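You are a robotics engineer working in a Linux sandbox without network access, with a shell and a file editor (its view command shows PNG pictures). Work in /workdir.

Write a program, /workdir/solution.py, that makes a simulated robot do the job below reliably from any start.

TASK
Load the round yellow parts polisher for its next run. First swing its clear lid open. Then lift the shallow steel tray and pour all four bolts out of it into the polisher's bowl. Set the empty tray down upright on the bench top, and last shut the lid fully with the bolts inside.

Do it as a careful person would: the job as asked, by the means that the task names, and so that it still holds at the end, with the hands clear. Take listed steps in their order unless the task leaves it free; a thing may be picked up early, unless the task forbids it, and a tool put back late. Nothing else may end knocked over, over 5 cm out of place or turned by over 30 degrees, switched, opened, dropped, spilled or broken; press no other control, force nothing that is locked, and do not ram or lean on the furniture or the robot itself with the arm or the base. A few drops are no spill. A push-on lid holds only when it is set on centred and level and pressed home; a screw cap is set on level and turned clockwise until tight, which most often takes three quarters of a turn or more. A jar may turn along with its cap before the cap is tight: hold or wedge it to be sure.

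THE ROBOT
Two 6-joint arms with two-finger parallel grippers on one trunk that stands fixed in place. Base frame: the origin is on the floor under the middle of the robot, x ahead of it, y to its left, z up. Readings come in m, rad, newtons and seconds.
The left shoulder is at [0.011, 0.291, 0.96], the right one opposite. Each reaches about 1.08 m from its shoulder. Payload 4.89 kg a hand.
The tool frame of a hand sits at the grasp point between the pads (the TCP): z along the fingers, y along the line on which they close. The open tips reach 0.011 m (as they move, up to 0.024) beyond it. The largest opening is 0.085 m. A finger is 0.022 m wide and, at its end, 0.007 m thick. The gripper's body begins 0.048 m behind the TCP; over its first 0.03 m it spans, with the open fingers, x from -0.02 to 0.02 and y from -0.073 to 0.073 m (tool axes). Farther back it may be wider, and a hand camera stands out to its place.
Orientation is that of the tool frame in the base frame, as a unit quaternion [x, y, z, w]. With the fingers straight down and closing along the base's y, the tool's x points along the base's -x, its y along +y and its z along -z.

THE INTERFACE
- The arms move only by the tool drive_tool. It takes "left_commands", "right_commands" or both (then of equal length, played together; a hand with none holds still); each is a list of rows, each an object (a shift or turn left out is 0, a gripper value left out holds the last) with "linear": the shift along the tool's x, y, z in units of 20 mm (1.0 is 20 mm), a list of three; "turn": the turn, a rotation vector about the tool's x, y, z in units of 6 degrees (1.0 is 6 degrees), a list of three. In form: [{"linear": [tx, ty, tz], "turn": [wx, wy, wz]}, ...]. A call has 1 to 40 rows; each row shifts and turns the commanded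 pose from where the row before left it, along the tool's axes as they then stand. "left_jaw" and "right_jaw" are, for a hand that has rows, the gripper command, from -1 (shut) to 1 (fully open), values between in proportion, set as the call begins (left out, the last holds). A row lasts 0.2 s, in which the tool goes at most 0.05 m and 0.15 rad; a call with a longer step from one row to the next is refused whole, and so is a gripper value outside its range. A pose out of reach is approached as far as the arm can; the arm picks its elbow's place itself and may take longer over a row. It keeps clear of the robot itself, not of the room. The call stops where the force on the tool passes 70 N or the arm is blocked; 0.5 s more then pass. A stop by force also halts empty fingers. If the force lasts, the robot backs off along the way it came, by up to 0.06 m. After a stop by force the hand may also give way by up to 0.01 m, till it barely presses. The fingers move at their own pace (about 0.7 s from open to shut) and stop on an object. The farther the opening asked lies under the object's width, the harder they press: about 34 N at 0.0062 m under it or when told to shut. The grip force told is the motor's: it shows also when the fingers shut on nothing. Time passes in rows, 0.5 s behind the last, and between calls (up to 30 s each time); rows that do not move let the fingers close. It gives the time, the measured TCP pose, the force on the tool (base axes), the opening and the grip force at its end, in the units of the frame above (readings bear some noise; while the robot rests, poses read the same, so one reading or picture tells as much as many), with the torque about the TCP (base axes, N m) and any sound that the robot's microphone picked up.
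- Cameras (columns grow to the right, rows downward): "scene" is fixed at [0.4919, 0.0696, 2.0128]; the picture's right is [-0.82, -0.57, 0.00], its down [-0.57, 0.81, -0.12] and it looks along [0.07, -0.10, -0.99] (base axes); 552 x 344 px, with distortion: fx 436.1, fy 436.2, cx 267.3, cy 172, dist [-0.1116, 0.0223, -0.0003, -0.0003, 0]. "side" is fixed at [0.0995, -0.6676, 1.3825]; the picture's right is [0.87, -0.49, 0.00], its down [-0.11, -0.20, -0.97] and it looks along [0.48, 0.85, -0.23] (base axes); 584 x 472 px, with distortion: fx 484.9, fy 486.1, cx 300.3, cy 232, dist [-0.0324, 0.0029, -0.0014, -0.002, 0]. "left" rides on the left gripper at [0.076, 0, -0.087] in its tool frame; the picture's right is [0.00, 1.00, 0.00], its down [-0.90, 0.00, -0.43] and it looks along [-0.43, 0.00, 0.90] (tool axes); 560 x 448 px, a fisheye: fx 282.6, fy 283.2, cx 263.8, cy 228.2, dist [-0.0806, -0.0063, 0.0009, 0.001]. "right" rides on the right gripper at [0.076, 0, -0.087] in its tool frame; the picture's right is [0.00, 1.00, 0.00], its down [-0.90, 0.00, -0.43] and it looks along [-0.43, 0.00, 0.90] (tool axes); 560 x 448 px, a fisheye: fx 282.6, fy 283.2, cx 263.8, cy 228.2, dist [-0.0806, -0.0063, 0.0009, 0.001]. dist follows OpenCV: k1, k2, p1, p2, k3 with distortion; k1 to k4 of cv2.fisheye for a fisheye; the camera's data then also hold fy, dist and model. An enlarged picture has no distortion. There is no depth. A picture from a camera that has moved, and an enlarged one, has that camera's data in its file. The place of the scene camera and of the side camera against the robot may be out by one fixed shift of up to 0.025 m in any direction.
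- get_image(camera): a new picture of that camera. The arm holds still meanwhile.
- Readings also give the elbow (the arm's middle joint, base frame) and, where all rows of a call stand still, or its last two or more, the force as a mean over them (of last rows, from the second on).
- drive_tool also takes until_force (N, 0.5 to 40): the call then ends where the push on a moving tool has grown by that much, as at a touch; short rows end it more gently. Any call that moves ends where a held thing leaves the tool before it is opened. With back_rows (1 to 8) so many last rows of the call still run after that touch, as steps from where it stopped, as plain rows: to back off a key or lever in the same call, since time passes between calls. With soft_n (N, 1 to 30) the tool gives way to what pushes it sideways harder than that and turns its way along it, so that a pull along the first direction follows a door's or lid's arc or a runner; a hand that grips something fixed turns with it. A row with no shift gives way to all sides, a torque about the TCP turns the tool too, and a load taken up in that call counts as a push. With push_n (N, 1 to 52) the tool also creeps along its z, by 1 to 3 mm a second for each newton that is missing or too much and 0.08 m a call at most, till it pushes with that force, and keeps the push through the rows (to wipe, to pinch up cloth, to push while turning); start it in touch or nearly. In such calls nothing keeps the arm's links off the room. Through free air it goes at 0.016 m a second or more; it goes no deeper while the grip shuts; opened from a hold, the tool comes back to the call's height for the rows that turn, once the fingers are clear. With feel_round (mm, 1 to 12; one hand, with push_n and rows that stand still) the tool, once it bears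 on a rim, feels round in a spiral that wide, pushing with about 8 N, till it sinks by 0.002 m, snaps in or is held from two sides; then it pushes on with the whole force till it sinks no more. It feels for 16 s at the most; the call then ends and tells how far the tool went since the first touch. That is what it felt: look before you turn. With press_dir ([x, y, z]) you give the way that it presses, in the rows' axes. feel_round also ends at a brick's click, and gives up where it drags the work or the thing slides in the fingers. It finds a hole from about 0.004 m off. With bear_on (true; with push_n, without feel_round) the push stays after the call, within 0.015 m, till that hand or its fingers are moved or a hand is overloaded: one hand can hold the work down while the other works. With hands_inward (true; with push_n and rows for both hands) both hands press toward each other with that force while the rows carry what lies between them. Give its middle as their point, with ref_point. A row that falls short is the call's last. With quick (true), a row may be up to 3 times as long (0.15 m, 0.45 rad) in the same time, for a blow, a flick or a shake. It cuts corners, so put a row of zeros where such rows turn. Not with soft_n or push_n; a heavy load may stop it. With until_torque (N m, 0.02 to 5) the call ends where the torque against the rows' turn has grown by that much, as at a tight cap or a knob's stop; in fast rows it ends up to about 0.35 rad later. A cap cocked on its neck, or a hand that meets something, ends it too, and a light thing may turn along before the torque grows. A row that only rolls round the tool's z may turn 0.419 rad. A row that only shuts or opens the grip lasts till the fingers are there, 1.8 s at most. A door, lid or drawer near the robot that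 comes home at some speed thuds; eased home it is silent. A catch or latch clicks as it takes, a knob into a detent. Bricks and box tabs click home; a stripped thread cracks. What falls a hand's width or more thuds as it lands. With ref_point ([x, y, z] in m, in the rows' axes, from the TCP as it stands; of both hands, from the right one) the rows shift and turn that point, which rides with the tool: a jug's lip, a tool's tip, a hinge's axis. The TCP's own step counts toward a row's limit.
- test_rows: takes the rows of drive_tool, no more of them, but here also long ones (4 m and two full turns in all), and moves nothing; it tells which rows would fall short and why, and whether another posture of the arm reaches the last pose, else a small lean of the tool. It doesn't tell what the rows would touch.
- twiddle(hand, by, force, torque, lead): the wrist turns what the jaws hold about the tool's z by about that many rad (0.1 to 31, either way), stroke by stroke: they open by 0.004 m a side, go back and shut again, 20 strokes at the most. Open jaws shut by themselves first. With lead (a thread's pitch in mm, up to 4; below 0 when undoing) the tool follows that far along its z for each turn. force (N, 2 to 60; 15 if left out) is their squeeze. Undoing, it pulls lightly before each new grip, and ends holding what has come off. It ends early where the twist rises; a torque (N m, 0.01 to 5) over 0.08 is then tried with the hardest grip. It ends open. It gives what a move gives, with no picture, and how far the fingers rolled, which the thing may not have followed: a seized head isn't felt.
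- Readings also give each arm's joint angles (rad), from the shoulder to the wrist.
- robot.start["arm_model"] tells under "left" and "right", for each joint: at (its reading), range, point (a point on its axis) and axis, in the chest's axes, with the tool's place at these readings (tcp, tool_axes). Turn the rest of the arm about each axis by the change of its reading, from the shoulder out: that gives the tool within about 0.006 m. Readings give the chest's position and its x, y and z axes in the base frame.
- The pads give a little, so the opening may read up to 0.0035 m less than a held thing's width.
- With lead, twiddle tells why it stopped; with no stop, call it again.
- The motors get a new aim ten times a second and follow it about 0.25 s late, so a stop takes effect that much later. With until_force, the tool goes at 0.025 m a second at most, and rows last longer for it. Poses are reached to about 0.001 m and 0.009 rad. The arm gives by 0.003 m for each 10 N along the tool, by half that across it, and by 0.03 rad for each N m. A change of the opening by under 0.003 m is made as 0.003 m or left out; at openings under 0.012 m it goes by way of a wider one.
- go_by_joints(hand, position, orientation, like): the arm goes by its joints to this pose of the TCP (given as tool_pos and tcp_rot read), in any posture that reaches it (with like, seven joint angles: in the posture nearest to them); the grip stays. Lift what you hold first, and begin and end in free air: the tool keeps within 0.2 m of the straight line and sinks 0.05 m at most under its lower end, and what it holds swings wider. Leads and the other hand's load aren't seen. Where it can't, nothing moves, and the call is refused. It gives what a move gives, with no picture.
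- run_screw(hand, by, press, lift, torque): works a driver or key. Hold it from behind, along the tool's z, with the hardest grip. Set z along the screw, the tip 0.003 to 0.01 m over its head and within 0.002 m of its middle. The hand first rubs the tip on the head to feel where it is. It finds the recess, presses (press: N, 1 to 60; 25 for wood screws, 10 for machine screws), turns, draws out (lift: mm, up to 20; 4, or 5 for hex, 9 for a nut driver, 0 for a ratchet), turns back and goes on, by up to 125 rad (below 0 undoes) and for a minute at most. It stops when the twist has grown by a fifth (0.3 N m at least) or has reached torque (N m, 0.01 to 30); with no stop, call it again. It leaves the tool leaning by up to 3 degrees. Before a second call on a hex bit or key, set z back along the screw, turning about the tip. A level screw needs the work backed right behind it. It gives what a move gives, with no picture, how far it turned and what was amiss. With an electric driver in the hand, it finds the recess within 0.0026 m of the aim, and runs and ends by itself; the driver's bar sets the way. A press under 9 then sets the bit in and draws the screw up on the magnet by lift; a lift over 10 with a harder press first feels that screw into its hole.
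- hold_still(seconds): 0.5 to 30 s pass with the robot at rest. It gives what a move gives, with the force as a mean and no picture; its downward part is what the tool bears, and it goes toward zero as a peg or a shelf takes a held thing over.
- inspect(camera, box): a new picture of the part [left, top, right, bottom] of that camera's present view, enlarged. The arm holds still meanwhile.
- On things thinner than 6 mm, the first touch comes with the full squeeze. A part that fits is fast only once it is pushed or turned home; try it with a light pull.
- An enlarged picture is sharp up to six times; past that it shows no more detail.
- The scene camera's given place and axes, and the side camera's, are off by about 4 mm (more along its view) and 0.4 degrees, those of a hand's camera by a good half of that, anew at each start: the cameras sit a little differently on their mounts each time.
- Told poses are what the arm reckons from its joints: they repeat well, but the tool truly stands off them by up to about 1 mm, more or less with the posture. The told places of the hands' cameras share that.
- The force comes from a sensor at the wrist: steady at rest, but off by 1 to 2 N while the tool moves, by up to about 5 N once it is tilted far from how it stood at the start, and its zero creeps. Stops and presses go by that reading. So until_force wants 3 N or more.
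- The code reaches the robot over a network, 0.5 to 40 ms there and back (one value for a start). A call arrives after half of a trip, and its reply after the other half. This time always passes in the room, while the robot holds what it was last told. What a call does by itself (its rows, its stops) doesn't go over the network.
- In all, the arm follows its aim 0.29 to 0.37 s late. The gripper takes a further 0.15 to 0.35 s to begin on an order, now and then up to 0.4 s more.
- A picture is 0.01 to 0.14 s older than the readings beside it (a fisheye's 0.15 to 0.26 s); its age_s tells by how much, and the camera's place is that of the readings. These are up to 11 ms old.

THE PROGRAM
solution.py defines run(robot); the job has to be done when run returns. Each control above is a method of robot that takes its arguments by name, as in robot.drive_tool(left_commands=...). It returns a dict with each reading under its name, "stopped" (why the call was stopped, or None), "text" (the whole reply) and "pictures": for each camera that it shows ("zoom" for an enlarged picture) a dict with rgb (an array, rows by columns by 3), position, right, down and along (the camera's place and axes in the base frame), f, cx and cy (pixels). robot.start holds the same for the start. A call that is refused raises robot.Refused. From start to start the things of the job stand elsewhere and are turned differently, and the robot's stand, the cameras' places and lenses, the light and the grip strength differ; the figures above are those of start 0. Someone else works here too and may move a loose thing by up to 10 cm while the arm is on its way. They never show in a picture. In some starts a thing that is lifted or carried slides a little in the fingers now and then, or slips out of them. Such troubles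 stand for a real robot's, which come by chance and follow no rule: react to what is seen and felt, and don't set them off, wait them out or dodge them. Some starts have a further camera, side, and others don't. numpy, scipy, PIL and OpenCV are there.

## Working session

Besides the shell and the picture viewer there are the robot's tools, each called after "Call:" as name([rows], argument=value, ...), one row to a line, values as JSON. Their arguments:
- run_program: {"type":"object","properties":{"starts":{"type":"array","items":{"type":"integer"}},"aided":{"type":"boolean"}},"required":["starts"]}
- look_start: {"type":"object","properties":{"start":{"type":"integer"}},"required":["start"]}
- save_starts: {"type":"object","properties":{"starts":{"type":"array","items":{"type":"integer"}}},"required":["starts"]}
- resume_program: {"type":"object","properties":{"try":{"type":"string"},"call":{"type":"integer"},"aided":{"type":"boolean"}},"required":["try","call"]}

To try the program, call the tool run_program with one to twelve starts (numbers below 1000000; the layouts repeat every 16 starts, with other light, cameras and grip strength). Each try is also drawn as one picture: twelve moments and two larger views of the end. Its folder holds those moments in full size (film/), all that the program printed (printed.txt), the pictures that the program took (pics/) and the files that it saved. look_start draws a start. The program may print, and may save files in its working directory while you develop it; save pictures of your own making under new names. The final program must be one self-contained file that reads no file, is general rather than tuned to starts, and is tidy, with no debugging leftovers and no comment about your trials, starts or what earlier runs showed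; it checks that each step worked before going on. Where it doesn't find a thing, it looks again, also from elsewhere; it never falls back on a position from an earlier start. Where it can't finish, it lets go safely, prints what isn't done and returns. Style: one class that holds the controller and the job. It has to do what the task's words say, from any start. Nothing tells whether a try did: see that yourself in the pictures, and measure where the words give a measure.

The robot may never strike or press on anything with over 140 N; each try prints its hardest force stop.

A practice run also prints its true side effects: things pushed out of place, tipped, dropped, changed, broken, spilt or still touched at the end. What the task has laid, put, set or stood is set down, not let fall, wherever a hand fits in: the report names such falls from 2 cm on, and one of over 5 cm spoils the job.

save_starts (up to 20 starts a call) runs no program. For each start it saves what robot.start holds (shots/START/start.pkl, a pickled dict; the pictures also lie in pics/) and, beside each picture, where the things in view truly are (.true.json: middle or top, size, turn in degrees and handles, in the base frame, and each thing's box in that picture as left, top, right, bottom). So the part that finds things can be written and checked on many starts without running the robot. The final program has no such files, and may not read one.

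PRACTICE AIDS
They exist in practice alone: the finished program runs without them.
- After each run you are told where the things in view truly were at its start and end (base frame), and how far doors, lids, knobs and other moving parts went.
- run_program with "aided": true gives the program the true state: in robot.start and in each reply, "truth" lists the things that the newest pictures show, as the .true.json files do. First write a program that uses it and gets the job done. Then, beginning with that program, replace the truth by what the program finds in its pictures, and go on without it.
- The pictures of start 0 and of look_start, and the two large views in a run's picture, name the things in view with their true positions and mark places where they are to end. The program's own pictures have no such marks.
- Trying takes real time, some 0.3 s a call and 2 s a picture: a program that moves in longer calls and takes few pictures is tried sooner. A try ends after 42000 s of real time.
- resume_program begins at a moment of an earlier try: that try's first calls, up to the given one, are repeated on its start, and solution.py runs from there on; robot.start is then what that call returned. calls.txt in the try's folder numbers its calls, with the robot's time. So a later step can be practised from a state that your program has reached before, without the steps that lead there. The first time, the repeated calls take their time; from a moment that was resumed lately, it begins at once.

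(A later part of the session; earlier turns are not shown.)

```bash
cd /workdir && cp -r dev/v2 dev/v2_run021 2>/dev/null; cp dev/v2_run020/p[123].py dev/v2/ && cat dev/mk.sh && cat dev/v2/p1.py
```

```text
cd /workdir/dev/v2 && cat p1.py p2.py p3.py > final.py && cat final.py $1 > ../../solution.py; python3 -c "import ast;ast.parse(open('/workdir/solution.py').read())"; awk 'length>120{print FILENAME": "FNR" "length}' final.py; wc -l final.py
"""Load the parts polisher: open its lid, pour in the bolts, set the tray down, shut the lid."""
import itertools
from collections import deque
from types import SimpleNamespace

import cv2
import numpy as np
from scipy.optimize import least_squares
from scipy.spatial.transform import Rotation

AHEAD, LEFT, UP = np.eye(3)
HANDS = ("left", "right")

# The arm (m): upper arm, forearm, sideways offset of the wrist, wrist link, wrist centre to TCP.
UPPER_ARM, FOREARM, WRIST_SIDE, WRIST_LINK, HAND_LENGTH = 0.425, 0.392, 0.134, 0.1, 0.242
TOOL_AT_ZERO = np.array([[-1.0, 0, 0], [0, 0, 1], [0, 1, 0]])
ARM_RADIUS, FULL_OPENING = 0.065, 0.085
# Balls (x, y, z, radius in the tool frame) round the knuckles, the gripper's body and the camera.
HAND_BALLS = np.array([[0, 0.04, -0.06, 0.025], [0, -0.04, -0.06, 0.025], [0, 0, -0.11, 0.045],
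                       [0, 0, -0.17, 0.045], [0.08, 0, -0.097, 0.03]])

# The polisher, from the middle of its rim, with x from the lid's tab to the hinge.
BOWL_OUTER, BOWL_INNER, BOWL_WALL, BOWL_DEPTH, RIM_HEIGHT = 0.104, 0.09, 0.07, 0.062, 0.146
HINGE = np.array([0.11, 0, 0.006])
SWITCH = np.array([-0.1165, 0, -0.111])
# In the same frame: the edges of the bench that it stands on, and places from which a hand can look down on it.
BENCH_FRONT, BENCH_RIGHT = -0.37, -0.23
VANTAGES = ([-0.24, -0.04, 0.2], [-0.2, -0.15, 0.17], [-0.24, 0.08, 0.17], [-0.29, -0.04, 0.24],
            [-0.2, 0.2, 0.22], [-0.17, -0.07, 0.15], [-0.27, -0.18, 0.22])
# The lid and its tab, from the hinge; the angle at which it stands open by itself.
TAB_END, TAB_LENGTH, TAB_WIDTH, TAB_UNDER, TAB_OVER = 0.244, 0.036, 0.05, -0.005, 0.002
LID_RADIUS, LID_UNDER, LID_OPEN = 0.105, -0.003, 93.0

# The tray (half its length and width, its height, its wall) and the bolts.
TRAY_HALF, TRAY_HEIGHT, TRAY_WALL = (0.0885, 0.0635), 0.025, 0.003
BOLTS, BOLT_LENGTH, BOLT_WIDTH = 4, 0.039, 0.006
# The opening that goes over the tray's wall, how far the tips reach down it, and the tilt that empties it.
WALL_GAP, GRIP_DEPTH, POUR_TILT = 0.022, 0.021, 125.0
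# The height at which the tray waits over its place, clear of the switch, before it is lowered.
HOVER = 0.06

OPENING, POURING, SETTING_DOWN, SHUTTING = STEPS = (
    "open the lid", "pour all the bolts into the bowl", "set the tray down", "shut the lid")


class PolisherJob:
    """The controller and the job.

    A pose is (position, 3x3 axes) in the base frame; the tray's is that of the middle of its rim.
    Lengths are in metres, joint angles in radians and all other angles in degrees.
    """

    def __init__(self, robot):
        self.robot = robot
        self.state = robot.start
        self.aim = {hand: self.measured(hand) for hand in HANDS}
        model = robot.start["arm_model"]["right"]
        self.shoulder = np.add(model["point"][0], robot.start["chest position"])
        self.limits = np.delete(np.array(model["range"]), 2, axis=0)
        self.polisher = None
        self.vantages = deque(VANTAGES)  # the one to look from next comes first
        self.home = None  # the tray's pose when it was first taken
        self.holding = None  # the plan of the grip, while a hand has the tray
        self.bad_grips = []  # places at which taking the tray has failed
        self.clutter = np.empty((0, 3))  # points on the bench that other things cover
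        self.done = set()

    # ------------------------------------------------------------------ geometry

    @staticmethod
    def turn(axis, degrees):
        """Rotation matrices about an axis, one for each angle given."""
        return Rotation.from_rotvec(np.multiply.outer(np.radians(degrees), axis)).as_matrix()

    @staticmethod
    def axes(z, x):
        """Axes with the given z, and x as near as can be to the given one."""
        z = z / np.linalg.norm(z)
        x = x - z * (x @ z)
        x = x / np.linalg.norm(x)
        return np.column_stack([x, np.cross(z, x), z])

    @staticmethod
    def heading(axes):
        return np.degrees(np.arctan2(axes[1, 0], axes[0, 0]))

    @staticmethod
    def tilt(axes):
        return np.degrees(np.arccos(np.clip(axes[2, 2], -1, 1)))

    @staticmethod
    def shifted(pose, by):
        return pose[0] + by, pose[1]

    @staticmethod
    def between(start, end, count):
        """Poses on the straight way from start (left out) to end."""
        swing = Rotation.from_matrix(start[1].T @ end[1]).as_rotvec()
        return [(start[0] + t * (end[0] - start[0]), start[1] @ Rotation.from_rotvec(t * swing).as_matrix())
                for t in np.linspace(0, 1, count + 1)[1:]]

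    @staticmethod
    def tip_reach(opening):
        """How far the fingertips reach beyond the TCP."""
        return 0.024 - 0.013 * (opening / FULL_OPENING) ** 2

    @staticmethod
    def tray_outline(half):
        """Points along the rim and the foot of the tray, in its own frame."""
        corners = np.array([[1, 1], [-1, 1], [-1, -1], [1, -1], [1, 1]]) * half
        rim = np.vstack([np.linspace(a, b, 18, endpoint=False) for a, b in zip(corners, corners[1:])])
        return np.vstack([np.column_stack([rim, np.full(len(rim), z)]) for z in (0, -TRAY_HEIGHT)])

    def at_polisher(self, points):
        centre, axes = self.polisher
        return centre + np.asarray(points) @ axes.T

    def from_axis(self, points):
        """Level distance of points from the middle of the polisher."""
        return np.linalg.norm((points - self.polisher[0])[..., :2], axis=-1)

    # ------------------------------------------------------------------ kinematics and clearance

    @staticmethod
    def mirror(hand):
        return np.array([1.0, 1.0 if hand == "right" else -1.0, 1.0])

    def solve_arm(self, hand, path):
        """Joint angles (elbow up) for each pose, and points along the forearm and the wrist."""
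        mirror = self.mirror(hand)
        axes = np.array([pose[1] for pose in path]) * np.outer(mirror, mirror)
        wrist = np.array([pose[0] for pose in path]) * mirror - HAND_LENGTH * axes[:, :, 2] - self.shoulder
        spread = np.maximum(np.hypot(wrist[:, 0], wrist[:, 1]), WRIST_SIDE)
        pan = np.arctan2(wrist[:, 1], wrist[:, 0]) - np.arcsin(WRIST_SIDE / spread)
        plane = self.turn(UP, np.degrees(pan))
        rest = plane.transpose(0, 2, 1) @ axes @ TOOL_AT_ZERO.T
        pitch = np.arctan2(-rest[:, 0, 1], -rest[:, 2, 1])
        bend = np.arccos(np.clip(rest[:, 1, 1], -1, 1))
        roll = np.arctan2(-rest[:, 1, 0], rest[:, 1, 2])
        out = np.sqrt(spread ** 2 - WRIST_SIDE ** 2) - WRIST_LINK * np.cos(pitch)
        high = wrist[:, 2] + WRIST_LINK * np.sin(pitch)
        elbow = np.arccos(np.clip((out ** 2 + high ** 2 - UPPER_ARM ** 2 - FOREARM ** 2)
                                  / (2 * UPPER_ARM * FOREARM), -1, 1))
        lift = np.arctan2(out, high) - np.arctan2(FOREARM * np.sin(elbow), UPPER_ARM + FOREARM * np.cos(elbow))
        lowest = self.limits[3].mean() - np.pi
        nod = (lift + elbow - pitch - lowest) % (2 * np.pi) + lowest
        joint = UPPER_ARM * np.column_stack([np.sin(lift), 0 * lift, np.cos(lift)])
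        end = np.column_stack([out, 0 * out, high])
        links = np.stack([(joint + end) / 2, (joint + 3 * end) / 4, end, end + WRIST_SIDE * LEFT], axis=1)
        links = np.concatenate([links @ plane.transpose(0, 2, 1), wrist[:, None]], axis=1)
        return np.column_stack([pan, lift, elbow, nod, bend, roll]), (links + self.shoulder) * mirror

    def pose_of(self, hand, joints):
        """The tool's pose at these joint angles."""
        pan, lift, elbow, nod, bend, roll = joints
        mirror, pitch, plane = self.mirror(hand), lift + elbow - nod, self.turn(UP, np.degrees(pan))
        axes = plane @ Rotation.from_euler("YXY", [pitch, -bend, roll]).as_matrix() @ TOOL_AT_ZERO
        wrist = [UPPER_ARM * np.sin(lift) + FOREARM * np.sin(lift + elbow) + WRIST_LINK * np.cos(pitch), WRIST_SIDE,
                 UPPER_ARM * np.cos(lift) + FOREARM * np.cos(lift + elbow) - WRIST_LINK * np.sin(pitch)]
        return (self.shoulder + plane @ wrist + HAND_LENGTH * axes[:, 2]) * mirror, axes * np.outer(mirror, mirror)

    def room_distance(self, points):
        """Distance to the bench, the polisher with its lid up, and the zones beside and behind it."""
        if self.polisher is None:
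            return np.full(points.shape[:-1], np.inf)
        x, y, z = np.moveaxis((points - self.polisher[0]) @ self.polisher[1], -1, 0)
        radius = np.hypot(x, y)
        solids = [(z + RIM_HEIGHT,), (radius - 0.105, z), (radius - 0.125, z + 0.09),
                  (0.105 - x, abs(y) - 0.11, z - 0.245), (0.15 - x, z - 0.16),
                  (-0.13 - x, 0.2 - y, z - 0.03), (-0.04 - x, y + 0.26, z - 0.16)]
        return np.min([np.linalg.norm(np.maximum(faces, 0), axis=0) + np.minimum(np.max(faces, axis=0), 0)
                       for faces in solids], axis=0)

    def on_bench(self, points):
        """Whether points at the height of the tray's rim lie over the free part of the bench top."""
        x, y, _ = np.moveaxis((points - self.polisher[0]) @ self.polisher[1], -1, 0)
        return (x > BENCH_FRONT) & (y > BENCH_RIGHT) & (self.room_distance(points) > TRAY_HEIGHT / 2)

    def ease(self, hand, path):
        """How much room a path leaves the joints, the hand and the arm: 1 is plenty, below 0 it can't be driven."""
        joints, links = self.solve_arm(hand, path)
        if len(path) > 1 and np.abs(np.diff(joints, axis=0)).max() > 1.2:
            return -1.0
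        spare = np.minimum(joints - self.limits[:, 0], self.limits[:, 1] - joints)
        spare[:, 2] -= 0.2
        spare[:, 4] = np.minimum(joints[:, 4], np.pi - joints[:, 4]) - 0.25
        balls = np.array([position + HAND_BALLS[:, :3] @ axes.T for position, axes in path])
        return min(1.0, (spare.min() - 0.05) / 0.3,
                   ((self.room_distance(balls) - HAND_BALLS[:, 3]).min() - 0.005) / 0.02,
                   (self.room_distance(links).min() - ARM_RADIUS - 0.015) / 0.03)

    def swing(self, hand, start, end):
        """Poses along the way on which the joints turn evenly."""
        first, last = self.solve_arm(hand, [start, end])[0]
        count = int(np.abs(last - first).max() / 0.07) + 1
        return [self.pose_of(hand, first + t * (last - first)) for t in np.linspace(0, 1, count + 1)[1:-1]] + [end]

    def parked(self, hand):
        return np.array([0.3, -0.45, 1.35]) * self.mirror(hand), self.axes(-UP, -AHEAD)

    def clear_way(self, hand, goal):
        """A way through free air for an empty hand, from where it is to the goal."""
        start = self.aim[hand]
        routes = [self.swing(hand, start, goal)]
        for by in ([0, 0, 0.08], [-0.08, 0, 0.08], [-0.15, 0, 0.15]):
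            leave, arrive = self.shifted(start, by), self.shifted(goal, by)
            routes.append(self.between(start, leave, 4) + self.swing(hand, leave, arrive)
                          + self.between(arrive, goal, 4))
        routes.append(self.swing(hand, start, self.parked(hand)) + self.swing(hand, self.parked(hand), goal))
        wanted = min(self.ease(hand, [start]), self.ease(hand, [goal])) - 0.05
        lowest = min(start[0][2], goal[0][2]) - 0.03
        for route in routes:
            tips = np.array([position + 0.01 * axes[:, 2] for position, axes in route])
            room = self.room_distance(tips)
            if (self.ease(hand, route) >= wanted and tips[:, 2].min() > lowest
                    and room.min() >= min(0.04, room[0], room[-1])):
                return route
        raise RuntimeError(f"there is no clear way for the {hand} hand")

    # ------------------------------------------------------------------ motion

    def measured(self, hand):
        return (np.array(self.state[f"{hand}_tool_pos"], float),
                Rotation.from_quat(self.state[f"{hand}_tcp_rot"]).as_matrix())

    def drive(self, hand, path, speed=0.15, opening=None, **options):
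        """Drive through the poses. Returns why the hand stopped early, or None."""
        rows, pose, stopped = [], self.aim[hand], None
        for goal in path:
            swing = Rotation.from_matrix(pose[1].T @ goal[1]).as_rotvec()
            count = max(np.linalg.norm(goal[0] - pose[0]) / (0.2 * speed),
                        np.linalg.norm(swing) / np.clip(0.7 * speed, 0.03, 0.14))
            count = max(1, int(np.ceil(count)))
            for step in self.between(pose, goal, count):
                rows.append({"linear": (pose[1].T @ (step[0] - pose[0]) / 0.02).tolist(),
                             "turn": (np.degrees(swing) / count / 6).tolist()})
                pose = step
        if opening is not None:
            options[f"{hand}_jaw"] = float(2 * opening / FULL_OPENING - 1)
        for first in range(0, len(rows), 40):
            self.state = self.robot.drive_tool(**{f"{hand}_commands": rows[first:first + 40]}, **options)
            stopped = self.state["stopped"]
            if stopped:
                break
        if not stopped and np.linalg.norm(self.measured(hand)[0] - pose[0]) > 0.01:
            stopped = "it fell short"
        self.aim[hand] = self.measured(hand) if stopped else pose
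        return stopped or None

    def move(self, hand, path, **options):
        """Drive through free air, where nothing should stop the hand."""
        stopped = self.drive(hand, path, **options)
        if stopped:
            raise RuntimeError(f"the {hand} hand was stopped on its way ({stopped})")

    def move_by(self, hand, by, **options):
        self.move(hand, [self.shifted(self.aim[hand], by)], **options)

    def set_opening(self, hand, opening):
        """Open or shut the fingers. Returns the opening that they come to."""
        self.drive(hand, [self.aim[hand]] * 6, opening=opening)
        return self.state[f"{hand}_opening"]

    def settle(self, hand):
        """Let the arm come to rest. Returns the force on its tool."""
        self.state = self.robot.hold_still(seconds=0.5)
        return np.array(self.state[f"{hand}_mean force"])

    def park(self, hand):
        if np.linalg.norm(self.aim[hand][0] - self.parked(hand)[0]) > 0.02:
            self.move(hand, self.clear_way(hand, self.parked(hand)), speed=0.22)

    def travel(self, hand, goal, opening=FULL_OPENING):
        """Take an empty hand to a pose in free air, with the other arm out of the way."""
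        self.park("right" if hand == "left" else "left")
        self.move(hand, self.clear_way(hand, goal), speed=0.22, opening=opening)
```

```bash
cd /workdir && cat dev/v2/p3.py
```

```text
    # ------------------------------------------------------------------ the polisher and its lid

    def find_polisher(self):
        """Look over the bench from high up, from one place after another."""
        for yaw, pitch, hand in itertools.product((0.0, 25.0, -25.0), (45.0, 60.0), HANDS):
            axes = self.turn(UP, yaw) @ self.axes(self.turn(LEFT, pitch) @ AHEAD, -UP)
            view = np.array([0.42, -0.2, 1.33]) * self.mirror(hand), axes
            if self.ease(hand, [view]) > 0:
                self.travel(hand, view)
                seen = self.see_polisher(self.look(hand))
                if seen:
                    self.polisher = seen
                    return
        raise RuntimeError("the polisher isn't to be seen")

    def study_polisher(self):
        """Measure the polisher from close in front of it. Returns the angle of its lid."""
        for aside in (0.0, 0.0, 0.03, -0.03, 0.0):
            hand, camera, _ = self.choose_lid_hand()
            self.travel(hand, self.facing(camera, [-0.26, aside, 0.11], 15.0))
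            picture = self.look(hand)
            seen = self.see_polisher(picture)
            if seen is None:
                self.find_polisher()
                continue
            moved, self.polisher = np.linalg.norm(seen[0] - self.polisher[0]), seen
            if moved < 0.03:
                return self.see_lid_angle(picture)
        raise RuntimeError("the polisher can't be measured")

    def facing(self, camera, position, pitch):
        """Pose in the polisher's frame that points at it, so many degrees down, the camera left (+1) or right (-1)."""
        return self.at_polisher(position), self.polisher[1] @ self.axes(self.turn(LEFT, pitch) @ AHEAD, camera * LEFT)

    def fork(self, lid_angle, pitch, opening, finger, camera):
        """Pose with the tab between the open fingers, touching the lower (-1) or the upper (+1) one."""
        lid, hand = self.turn(LEFT, lid_angle), self.turn(LEFT, pitch)
        if finger < 0:
            tip = lid @ [0.018 - TAB_END, 0, TAB_UNDER]
        else:
            tip = lid @ [-TAB_END, 0, TAB_OVER] + 0.017 * (hand if lid_angle > pitch else lid) @ AHEAD
        return self.facing(camera, HINGE + tip - hand @ [self.tip_reach(opening), 0, finger * opening / 2], pitch)

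    def choose_lid_hand(self):
        """The hand, its camera's side and the steepest pitch with which it reaches the raised tab."""
        options = []
        for hand, pitch in itertools.product(HANDS, (40.0, 35.0, 30.0, 25.0)):
            camera = -1 if hand == "left" else 1
            top = self.shifted(self.fork(LID_OPEN + 4, pitch, 0.08, 1, camera), 0.025 * UP)
            elbow = self.solve_arm(hand, [top])[0][0, 2]
            options.append((elbow > 0.3, pitch if elbow > 0.3 else -pitch, elbow, hand, camera, pitch))
        return max(options)[3:]

    def raise_lid(self, angle, force):
        """Lift the tab on one finger; the other finger keeps the lid from running ahead."""
        hand, camera, _ = self.choose_lid_hand()
        path = [self.fork(a, np.interp(a, [0, 40], [15, 25]), 0.04, -1, camera)
                for a in np.linspace(angle - 4, LID_OPEN, 38)]
        approach = [self.shifted(path[0], -0.05 * path[0][1][:, 2]), path[0]]
        if not self.drive(hand, approach, opening=0.04, until_force=8):
            self.drive(hand, path[1:], until_force=force)
        self.move_by(hand, -0.07 * self.aim[hand][1][:, 2])

    def lower_lid(self, angle, force):
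        """Hook the upper finger over the tab, ease the lid down and press it home. True if it came to a firm stop."""
        def pose(lid_angle, opening):
            return self.fork(lid_angle, np.interp(lid_angle, [0, 50], [15, steepest]), opening, 1, camera)

        hand, camera, steepest = self.choose_lid_hand()
        opening, pressed = 0.08 if angle > 50 else 0.04, False
        hooked = pose(angle + 3, opening)
        above = self.shifted(hooked, -0.022 * self.polisher[1] @ self.turn(LEFT, angle) @ AHEAD)
        self.move(hand, [self.shifted(above, -0.09 * self.polisher[1] @ AHEAD)], opening=opening)
        stopped = self.drive(hand, [above], until_force=8) or self.drive(hand, [hooked], speed=0.03, until_force=8)
        if not stopped and angle > 50:
            stopped = self.drive(hand, [pose(a, 0.08) for a in np.linspace(angle, 50, 18)], until_force=force + 7)
        if not stopped:
            stopped = self.drive(hand, [pose(a, 0.04) for a in np.linspace(min(angle, 47), 3, 18)],
                                 opening=0.04, until_force=force + 7)
        if not stopped:
            pressed = bool(self.drive(hand, [self.shifted(pose(0, 0.04), -0.014 * UP)], speed=0.01, until_force=force))
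        self.move_by(hand, 0.012 * UP, speed=0.05)
        self.move_by(hand, -0.07 * self.aim[hand][1][:, 2])
        return pressed

    def bolts_in_bowl(self):
        """Count the bolts from above the bowl; from other places too, if some may be hidden."""
        hand, camera, _ = self.choose_lid_hand()
        count = 0
        for back, aside, height in ((0.01, 0.06, 0.15), (0.04, 0.02, 0.13), (0.02, 0.1, 0.14)):
            view = self.facing(camera, [-back, -aside * camera, height], 60.0)
            if count < BOLTS and self.ease(hand, [view]) > 0:
                self.travel(hand, view)
                count = max(count, self.count_bolts(self.look(hand)))
        return count

    # ------------------------------------------------------------------ planning the grip and the pour

    @staticmethod
    def tool_path(plan, tray_path):
        """The tool's poses that hold the tray at these poses."""
        position, axes = plan.grip
        return [(centre + frame @ position, frame @ axes) for centre, frame in tray_path]

    def tipped(self, plan, ways, tilts):
        """Axes of the tray tipped by so many degrees, with its pouring corner leading the given way."""
        return self.turn(UP, ways) @ self.turn(LEFT, tilts) @ self.turn(UP, -plan.side * plan.skew)

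    @staticmethod
    def pour_way(plan, tilts):
        """The heading, in the polisher's frame, toward which the tray pours at these tilts."""
        return plan.side * np.interp(tilts, [0, POUR_TILT], plan.ways)

    def pour_path(self, plan, tilts):
        """Tray poses that tip it over a far corner, kept as low over the bowl as its rim allows.

        Also tells whether that corner stays well inside the bowl.
        """
        lip, way = np.array([plan.half[0], plan.side * plan.half[1], 0]), self.pour_way(plan, tilts)
        frames = self.tipped(plan, way, tilts)
        lips = -0.025 * self.turn(UP, way)[:, :, 0]
        body = (self.tray_outline(plan.half) - lip) @ frames.transpose(0, 2, 1)
        lips[:, 0] = np.minimum(lips[:, 0], 0.075 - body[:, :, 0].max(axis=1))
        body = body + lips[:, None]
        inside = BOWL_INNER - 0.022 - np.hypot(body[:, :, 0], body[:, :, 1])
        floor = np.clip(0.022 - 1.5 * inside, -0.025, 0.022)
        lips[:, 2] = (floor - body[:, :, 2]).max(axis=1)
        off_centre = np.hypot(lips[:, 0], lips[:, 1]) - np.interp(tilts, [40, 85], [0.075, 0.045])
        path = [(self.at_polisher(at - frame @ lip), self.polisher[1] @ frame) for at, frame in zip(lips, frames)]
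        return path, off_centre.max() < 0

    def carry_path(self, start, end, spin):
        """Level way of the tray: up in four poses, across while it spins by so many degrees, and down."""
        height = max(start[0][2], end[0][2]) + 0.008
        if np.linalg.norm(end[0] - start[0]) > 0.12 or abs(spin) > 30:
            height = max(height, self.polisher[0][2] + TRAY_HEIGHT + 0.03)
        leave, arrive = (np.append(pose[0][:2], height) for pose in (start, end))
        level = self.turn(UP, self.heading(start[1]))
        across = [(leave + t * (arrive - leave), self.turn(UP, t * spin) @ level) for t in np.linspace(0, 1, 13)]
        return self.between(start, across[0], 4) + across[1:] + [end]

    def best_carry(self, plan, start, end):
        """The room that the better of the two ways round leaves, and that way."""
        spin = (self.heading(end[1]) - self.heading(start[1]) + 180) % 360 - 180
        paths = [self.carry_path(start, end, turn) for turn in (spin, spin - np.copysign(360, spin))]
        short, long = (self.ease(plan.hand, self.tool_path(plan, [start] + path)) for path in paths)
        return (short, paths[0]) if short > 0.2 or short >= long else (long, paths[1])

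    def way_home(self, plan, place):
        """Way from the end of the pour to over the place, coming level on the way. None if there is no room."""
        out = self.pour_path(plan, np.linspace(POUR_TILT, 90, 6))[0]
        outline, way, t = self.tray_outline(plan.half), self.pour_way(plan, 90.0), np.linspace(0, 1, 21)
        turn = (self.heading(self.polisher[1].T @ place[1]) + plan.side * plan.skew - way + 180) % 360 - 180
        for spin, power in itertools.product((turn, turn - np.copysign(360, turn)), (2.0, 1.0, 0.6)):
            frames = self.polisher[1] @ self.tipped(plan, way + t * spin, 90 * (1 - t ** power))
            centres = out[-1][0] + np.outer(t, place[0] - out[-1][0])
            body = outline @ frames.transpose(0, 2, 1)
            floor = np.interp(self.from_axis(centres[:, None] + body), [0.135, 0.185], [0.025, -0.07])
            centres[:, 2] = self.polisher[0][2] + (floor - body[..., 2]).max(axis=1)
            path = out + list(zip(centres, frames)) + [self.shifted(place, HOVER * UP)]
            if (self.room_distance(centres[:, None] + body).min() > 0.015
                    and self.ease(plan.hand, self.tool_path(plan, path)) > 0.1):
                return path
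        return None

    def crowding(self, plan, tray):
        """From 0 to 2: how near other things lie to the outer finger and the knuckle behind it."""
        spots = plan.grip[0] + [[0, -0.015 * plan.side, 0], [-0.04, -0.03 * plan.side, 0]]
        gaps = np.linalg.norm((self.clutter[:, None] - tray[0] - spots @ tray[1].T)[..., :2], axis=-1)
        return np.interp(gaps.min(initial=1.0), [0.015, 0.045], [2.0, 0.0])

    def grips(self, tray):
        """Each way in which a hand can take the tray by a wall.

        The plan's frame for the tray is turned by quarter, so that its x runs along the gripped wall, the
        way that the fingers lean. In that frame the tray has the size half and stands at stand, it lies to the
        left (side +1) or right (-1) of the fingers, and the tool's pose is grip.
        """
        for hand, quarter, side, lean in itertools.product(HANDS, (0.0, 90.0, 180.0, 270.0), (1, -1), (40.0, 25.0)):
            half = TRAY_HALF[::-1] if quarter % 180 else TRAY_HALF
            along, down = np.sin(np.radians(lean)), np.cos(np.radians(lean))
            position = np.array([-0.015 * along, -side * half[1], 0.024 * down + 0.011 * along - GRIP_DEPTH])
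            plan = SimpleNamespace(hand=hand, quarter=quarter, side=side, lean=lean, half=half,
                                   grip=(position, self.axes(self.turn(LEFT, -lean) @ -UP, AHEAD)),
                                   stand=(tray[0], tray[1] @ self.turn(UP, quarter)))
            room = self.ease(hand, self.tool_path(plan, [plan.stand, self.shifted(plan.stand, 0.08 * UP)]))
            if room > 0:
                yield plan, room

    def plan_tray(self, tray):
        """The best grip, with the way to pour from it; None if there is none.

        The pouring corner lies skew degrees off the gripped wall, and ways are the pour's first and last headings.
        """
        best, best_score, tilts = None, -np.inf, np.linspace(0, POUR_TILT, 11)
        pours = list(itertools.product((45.0, 30.0, 60.0), (45.0, 60.0, 75.0, 90.0), (120.0, 135.0, 150.0)))
        for grip, taking in self.grips(tray):
            spot = self.tool_path(grip, [grip.stand])[0][0]
            failures = sum(np.linalg.norm(spot - other) < 0.04 for other in self.bad_grips)
            merit = 0.5 * (grip.half == TRAY_HALF) + 0.005 * grip.lean - self.crowding(grip, grip.stand) - 2 * failures
            for skew, first, last in pours:
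                score = merit - 0.01 * abs(skew - 45)
                needed = max(0, best_score - score)
                if taking <= needed:
                    continue
                plan = SimpleNamespace(**vars(grip), skew=skew, ways=(first, last))
                pour, centred = self.pour_path(plan, tilts)
                room = min(taking, self.ease(plan.hand, self.tool_path(plan, pour))) if centred else -1
                if room > needed:
                    room = min(room, self.best_carry(plan, plan.stand, pour[0])[0])
                if room > needed:
                    best, best_score = plan, score + room
        return best

    def resting_places(self, plan):
        """Free places at or near the tray's first one, those farther in from the bench's edge first."""
        heading = self.heading(self.home[1]) + plan.quarter
        axes = max(self.turn(UP, [heading, heading + 180]), key=lambda axes: axes[:, 0] @ plan.stand[1][:, 0])
        inward, places = self.axes(UP, self.polisher[0] - self.home[0]), []
        for aside, ahead in itertools.product((0, 0.03, -0.03), (0.04, 0.03, 0.02, 0.01, 0)):
            place = self.home[0] + inward @ [ahead, aside, 0], axes
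            under = np.all(np.abs((self.clutter - place[0]) @ axes)[:, :2] < np.add(plan.half, 0.025), axis=1)
            free = (self.from_axis(place[0] + self.tray_outline(plan.half) @ axes.T).min() > 0.155
                    and not under.any() and self.crowding(plan, place) < 0.5
                    and self.ease(plan.hand, self.tool_path(plan, [place])) > 0.2)
            if (free or aside == ahead == 0) and all(np.linalg.norm(place[0] - other[0]) > 0.028 for other in places):
                places.append(place)
        return places

    # ------------------------------------------------------------------ taking the tray

    def survey(self):
        """Look down from one place after another for the tray standing on the bench. Returns its pose or None."""
        for _ in VANTAGES:
            view = self.at_polisher(self.vantages[0]), self.polisher[1] @ self.axes(-UP, -AHEAD)
            hands = [hand for hand in HANDS if self.ease(hand, [view]) > 0]
            if hands:
                hand = min(hands, key=lambda hand: np.linalg.norm(self.aim[hand][0] - view[0]))
                self.travel(hand, view)
                picture = self.look(hand)
                seen = self.see_polisher(picture)
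                if seen and self.from_axis(seen[0]) > 0.02:
                    self.polisher = seen
                tray = self.see_tray(picture, self.at_polisher([-0.2, 0, TRAY_HEIGHT - RIM_HEIGHT]), 0.38)
                if tray:
                    self.clutter = np.vstack([self.clutter, self.see_clutter(picture, tray)])
                    return tray
            self.vantages.rotate(-1)
        return None

    def take_tray(self):
        """Grip the tray by a wall and raise it just off the bench. Returns the plan of the grip and the pour."""
        for attempt in range(10):
            tray = self.survey()
            if tray is None:
                raise RuntimeError("the tray isn't to be seen standing on the bench")
            plan = self.plan_tray(tray)
            if plan is None:
                print("There is no way to take the tray where it is seen; looking from elsewhere.")
                self.vantages.rotate(-1)
                continue
            grip = self.tool_path(plan, [plan.stand])[0]
            self.travel(plan.hand, self.shifted(grip, 0.1 * UP), WALL_GAP)
            if not self.line_up(plan):
                print("The tray isn't seen where it was; looking for it again.")
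                self.move_by(plan.hand, 0.06 * UP)
                self.vantages.rotate(-1)
            elif not self.pinch(plan):
                print("The grip on the tray didn't take; trying again.")
                self.let_go(plan.hand)
            elif self.askew(plan) and attempt < 4:
                print("The tray hangs askew in the fingers; setting it down to grip it anew.")
                self.put_down(plan)
            else:
                return plan
            self.bad_grips.append(grip[0])
        raise RuntimeError("the tray can't be gripped")

    def line_up(self, plan):
        """Come down over the wall, looking again at each stop. False if the tray is no longer seen there."""
        quarter = self.turn(UP, plan.quarter)
        for _ in range(4):
            centre, frame = plan.stand
            seen = self.see_tray(self.look(plan.hand), centre, 0.23, [(centre, frame @ quarter.T)])
            if seen is None:
                return False
            error = (seen[0] - centre) * [1, 1, 0]
            twist = (self.heading(frame.T @ seen[1] @ quarter) + 90) % 180 - 90
            if np.linalg.norm(error) > 0.025 or abs(twist) > 8:
                return False
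            plan.stand = centre + error, frame @ self.turn(UP, twist)
            over = self.shifted(self.tool_path(plan, [plan.stand])[0], 0.035 * UP)
            if np.linalg.norm(over[0] - self.aim[plan.hand][0]) < 0.006:
                return True
            self.move(plan.hand, [over], speed=0.1)
        return False

    def pinch(self, plan):
        """Feel for the tray's floor, shut the fingers on the wall and lift. True if the hand then bears the tray."""
        hand, grip = plan.hand, self.tool_path(plan, [plan.stand])[0]
        if self.drive(hand, [self.shifted(grip, 0.03 * UP), self.shifted(grip, 0.02 * UP)], until_force=5):
            return False
        self.drive(hand, [self.shifted(grip, -0.008 * UP)], speed=0.01, until_force=4)
        self.move_by(hand, 0.002 * UP)
        unloaded = self.settle(hand)
        opening = self.set_opening(hand, 0)
        plan.stand, plan.bias, plan.sunk = self.held_tray(plan), None, 0.0
        if not (self.holds(hand) and opening < TRAY_WALL + 0.0025 and self.follow_slide(plan)):
            return False
        self.move_by(hand, 0.012 * UP, speed=0.03)
        weight = (unloaded - self.settle(hand))[2]
        if weight < 1.2 or not self.holds(hand):
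            self.drive(hand, [self.shifted(self.aim[hand], -0.012 * UP)], until_force=4)
            return False
        self.holding = plan
        self.home = self.home or (plan.stand[0], plan.stand[1] @ self.turn(UP, -plan.quarter))
        return True

    def holds(self, hand):
        """Whether something keeps the shut fingers apart."""
        return self.state[f"{hand}_opening"] > 0.0012

    def held_tray(self, plan):
        position, axes = self.aim[plan.hand]
        frame = axes @ plan.grip[1].T
        return position - frame @ plan.grip[0], frame

    def askew(self, plan):
        """Whether the tray stood on something when it was gripped, or the finger did."""
        return plan.stand[0][2] > self.home[0][2] + 0.004 or self.tilt(self.held_tray(plan)[1]) > 3

    def follow_slide(self, plan):
        """Look at the held tray and allow for how it has moved in the fingers. False if it isn't seen.

        The first look at a fresh grip measures the camera's bias. The plan also notes how far the tray
        has sunk since then, and whether it is loaded with a bolt.
        """
        picture, (centre, frame) = self.look(plan.hand), self.held_tray(plan)
        expected = centre if plan.bias is None else centre + frame @ plan.bias
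        fits = [self.fit_tray(picture, (expected + along * frame[:, 0], frame), plan.half,
                              (0.005, 0.0015, 0.007), (1, 2.5, 0.5))
                for along in ([0] if plan.bias is None else 0.013 * np.arange(-1, 4))]
        pose, _, seen = max(fits, key=lambda fit: fit[1] * fit[2])
        plan.loaded = self.bolts_left(picture, pose, plan.half)
        if seen:
            slide = (pose[0] - expected) @ frame
            if plan.bias is None:
                plan.bias, slide = slide, np.zeros(3)
            back = self.turn(LEFT, -np.degrees(Rotation.from_matrix(frame.T @ pose[1]).as_rotvec()[1]))
            plan.grip = back @ (plan.grip[0] - slide * [1, 0, 1]), back @ plan.grip[1]
            plan.sunk -= slide[2]
        return seen

    # ------------------------------------------------------------------ pouring and setting down

    def carry(self, plan, tray_path, speed):
        """Move the held tray. False if it was stopped or is no longer in the hand."""
        return not self.drive(plan.hand, self.tool_path(plan, tray_path), speed=speed) and self.holds(plan.hand)

    def pour(self, plan, most_sunk):
        """Tip the tray over the bowl, if it still sits well in the fingers there. True if it was seen to be empty."""
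        tilts = np.linspace(0, POUR_TILT, 51)
        path, steep = self.pour_path(plan, tilts)[0], np.searchsorted(tilts, 87)
        way = self.best_carry(plan, self.held_tray(plan), path[0])[1]
        home = self.way_home(plan, self.resting_places(plan)[0])
        if not (self.carry(plan, way[:4], 0.04) and self.carry(plan, way[4:], 0.12)
                and self.follow_slide(plan) and plan.sunk < most_sunk):
            return False
        empty = False
        if self.carry(plan, path[:steep:2], 0.1) and self.carry(plan, path[steep:], 0.06):
            for shake in ([], [path[-5], path[-1]] * 3, [path[-8], path[-1]] * 3):
                if empty or not self.carry(plan, shake, 0.2):
                    break
                self.follow_slide(plan)
                empty = not plan.loaded
        if self.holds(plan.hand):
            back = path[np.abs(tilts - self.tilt(self.held_tray(plan)[1])).argmin()::-2] + path[:1]
            self.carry(plan, home if empty and home else back, 0.2)
        return empty

    def put_down(self, plan):
        """Lower the tray till the bench bears it, and let go. True if it came to stand at the bench's height."""
        hand, flat = plan.hand, False
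        for place in (self.resting_places(plan) * 4)[:4]:
            over, held = self.shifted(place, HOVER * UP), self.held_tray(plan)
            if self.holds(hand) and np.linalg.norm(held[0] - over[0]) > 0.01:
                self.carry(plan, self.best_carry(plan, held, over)[1], 0.15)
            if not self.holds(hand):
                print("The tray slipped out of the fingers.")
                break
            self.follow_slide(plan)
            down = self.tool_path(plan, [over, self.shifted(place, -0.012 * UP)])
            if self.drive(hand, down, speed=0.02, until_force=4) and self.holds(hand):
                self.follow_slide(plan)
                flat = self.held_tray(plan)[0][2] < place[0][2] + 0.007
            if flat:
                break
        self.let_go(hand)
        return flat

    def let_go(self, hand):
        self.set_opening(hand, WALL_GAP)
        self.holding = None
        self.move_by(hand, 0.03 * UP, speed=0.05)
        self.move_by(hand, 0.07 * UP)

    def empty_tray(self):
        """Pour and set down, taking the tray anew whenever it has slid or slipped."""
        empty = False
        for attempt in range(8):
            plan = self.take_tray()
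            empty = empty or self.pour(plan, 0.005 if attempt < 3 else 0.01)
            if self.put_down(plan) and empty:
                return
            print(f"The tray isn't {'standing flat' if empty else 'empty'} yet; taking it anew.")
            if attempt:
                self.bad_grips.append(self.aim[plan.hand][0] - 0.1 * UP)
        raise RuntimeError("the tray doesn't come to stand flat" if empty else "the tray doesn't empty")

    # ------------------------------------------------------------------ the job

    def open_lid(self):
        angle = self.study_polisher()
        for force in (15, 15, 25, 40):
            if angle < LID_OPEN - 8:
                self.raise_lid(angle, force)
                angle = self.study_polisher()
        if angle < LID_OPEN - 8:
            raise RuntimeError("the lid doesn't stay open")
        self.done.add(OPENING)

    def load_bowl(self):
        """Empty the tray into the bowl, then see that it stands on the bench and that the bolts lie inside."""
        for _ in range(2):
            self.done.discard(SETTING_DOWN)
            self.empty_tray()
            if self.survey():
                self.done.add(SETTING_DOWN)
            count = self.bolts_in_bowl()
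            if count == BOLTS:
                self.done.add(POURING)
                return
        if count < BOLTS - 1:
            raise RuntimeError(f"only {count} of the bolts are seen in the bowl")
        print(f"The tray is empty, but only {count} bolts can be told apart in the bowl; one may lie under the others.")

    def shut_lid(self):
        angle = self.study_polisher()
        if abs(angle - LID_OPEN) < 4:
            angle = LID_OPEN
        for force in (8, 8, 18, 33):
            pressed = self.lower_lid(angle, force)
            angle = self.study_polisher()
            if pressed and angle < 1.5:
                self.done.add(SHUTTING)
                return
        raise RuntimeError("the lid doesn't shut")

    def work(self):
        self.find_polisher()
        self.open_lid()
        self.load_bowl()
        self.shut_lid()

    def withdraw(self):
        """Set down what is still held, and take both hands away from the bench."""
        if self.holding:
            self.put_down(self.holding)
        for hand in HANDS:
            self.park(hand)

    def run(self):
        for part in (self.work, self.withdraw):
            try:
                part()
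            except Exception as trouble:
                print(f"Stopped: {trouble}.")
        missing = [step for step in STEPS if step not in self.done]
        print(f"Not done, or not seen to be done: {'; '.join(missing)}." if missing else "Done.")


def run(robot):
    PolisherJob(robot).run()
```

```bash
cd /workdir && cat dev/t49.py; cat dev/v2/dbg.py; cat dev/rep.sh; ls; ls runs 2>/dev/null | tail -5
```

```text
import glob,re,numpy as np
out=[]
for f in sorted(glob.glob('/workdir/runs/0[12]*/log.txt')):
    e=[]
    for l in open(f):
        m=re.match(r'\s*([\d.]+)\s+(left|right) \[([^\]]*)\]',l)
        if not m: continue
        p=np.array(m[3].split(','),float); t=np.array([.3,.45 if m[2]=='left' else -.45,1.35]); d=np.linalg.norm(p-t)
        if d<.03: e.append(round(d*1000,1))
    if e: out.append((max(e),f[14:-8],e))
out.sort(reverse=True)
for o in out[:8]: print(o[1],[float(x) for x in o[2]])
print(len(out),np.percentile([o[0] for o in out],[50,75,90]))


# ---- practice wrapper
import pickle
class Dbg(PolisherJob):
    log=[]; n=0
    def d(self,*a):
        np.set_printoptions(precision=4,suppress=True,linewidth=250,legacy='1.25')
        self.log.append(' '.join(str(x) for x in (self.state['clock'],)+a)); open('log.txt','w').write('\n'.join(self.log)+'\n')
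    def drive(self,hand,path,*a,**k):
        r=super().drive(hand,path,*a,**k); s=self.state
        self.d('   ',hand,s[hand+'_tool_pos'],'F',s[hand+'_force'],'M',s[hand+'_moment'],'op',s[hand+'_opening'],(r or '')[:70]); return r
    def settle(self,hand):
        r=super().settle(hand); self.d('    settle',r,hand+'_mean force' in self.state); return r
    def look(self,hand):
        p=super().look(hand); self.n+=1
        pickle.dump(dict(p,polisher=self.polisher,opening=self.state[hand+'_opening'],tool=self.measured(hand)),open(f'{self.n:02d}_look.pkl','wb')); return p
    def fit_tray(self,picture,pose,half,shift,swing):
        r=super().fit_tray(picture,pose,half,shift,swing)
        if swing[0]: self.d('fit',self.n,(r[0][0]-pose[0])@pose[1]*1000,np.degrees(Rotation.from_matrix(pose[1].T@r[0][1]).as_rotvec()),round(r[1],2),r[2])
        return r
    def follow_slide(self,plan):
        r=super().follow_slide(plan); self.d('  sunk',round(plan.sunk*1000,1),'loaded',plan.loaded,'z over home',self.home and round((self.held_tray(plan)[0][2]-self.home[0][2])*1000,1)); return r
    def plan_tray(self,tray):
        p=super().plan_tray(tray); self.d('plan',tray[0],round(self.heading(tray[1])),p and (p.hand,p.quarter,p.side,p.lean,p.skew,p.ways)); return p
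for _n in 'see_lid_angle count_bolts pinch line_up pour put_down lower_lid askew'.split():
    def _w(n):
        def f(self,*a,**k):
            r=getattr(PolisherJob,n)(self,*a,**k); self.d(n,r); return r
        return f
    setattr(Dbg,_n,_w(_n))
def run(robot):
    Dbg(robot).run()
for d in /workdir/runs/$1_start*; do echo "== ${d##*/} $(wc -l < $d/calls.txt) calls: $(tr '\n' '|' < $d/printed.txt)"; [ -f $d/log.txt ] && grep -E " (sunk|count_bolts|see_lid_angle) " $d/log.txt | awk '{ if ($2=="sunk") printf "%s/%s/%s ",$3,substr($5,1,1),$NF; else printf "%s=%s ",substr($2,1,3),$3} END{print ""}'; done
dev
pics
runs
shots
solution.py
start0
020_start900011
021_start20391
021_start57
021_start59
021_start64
```

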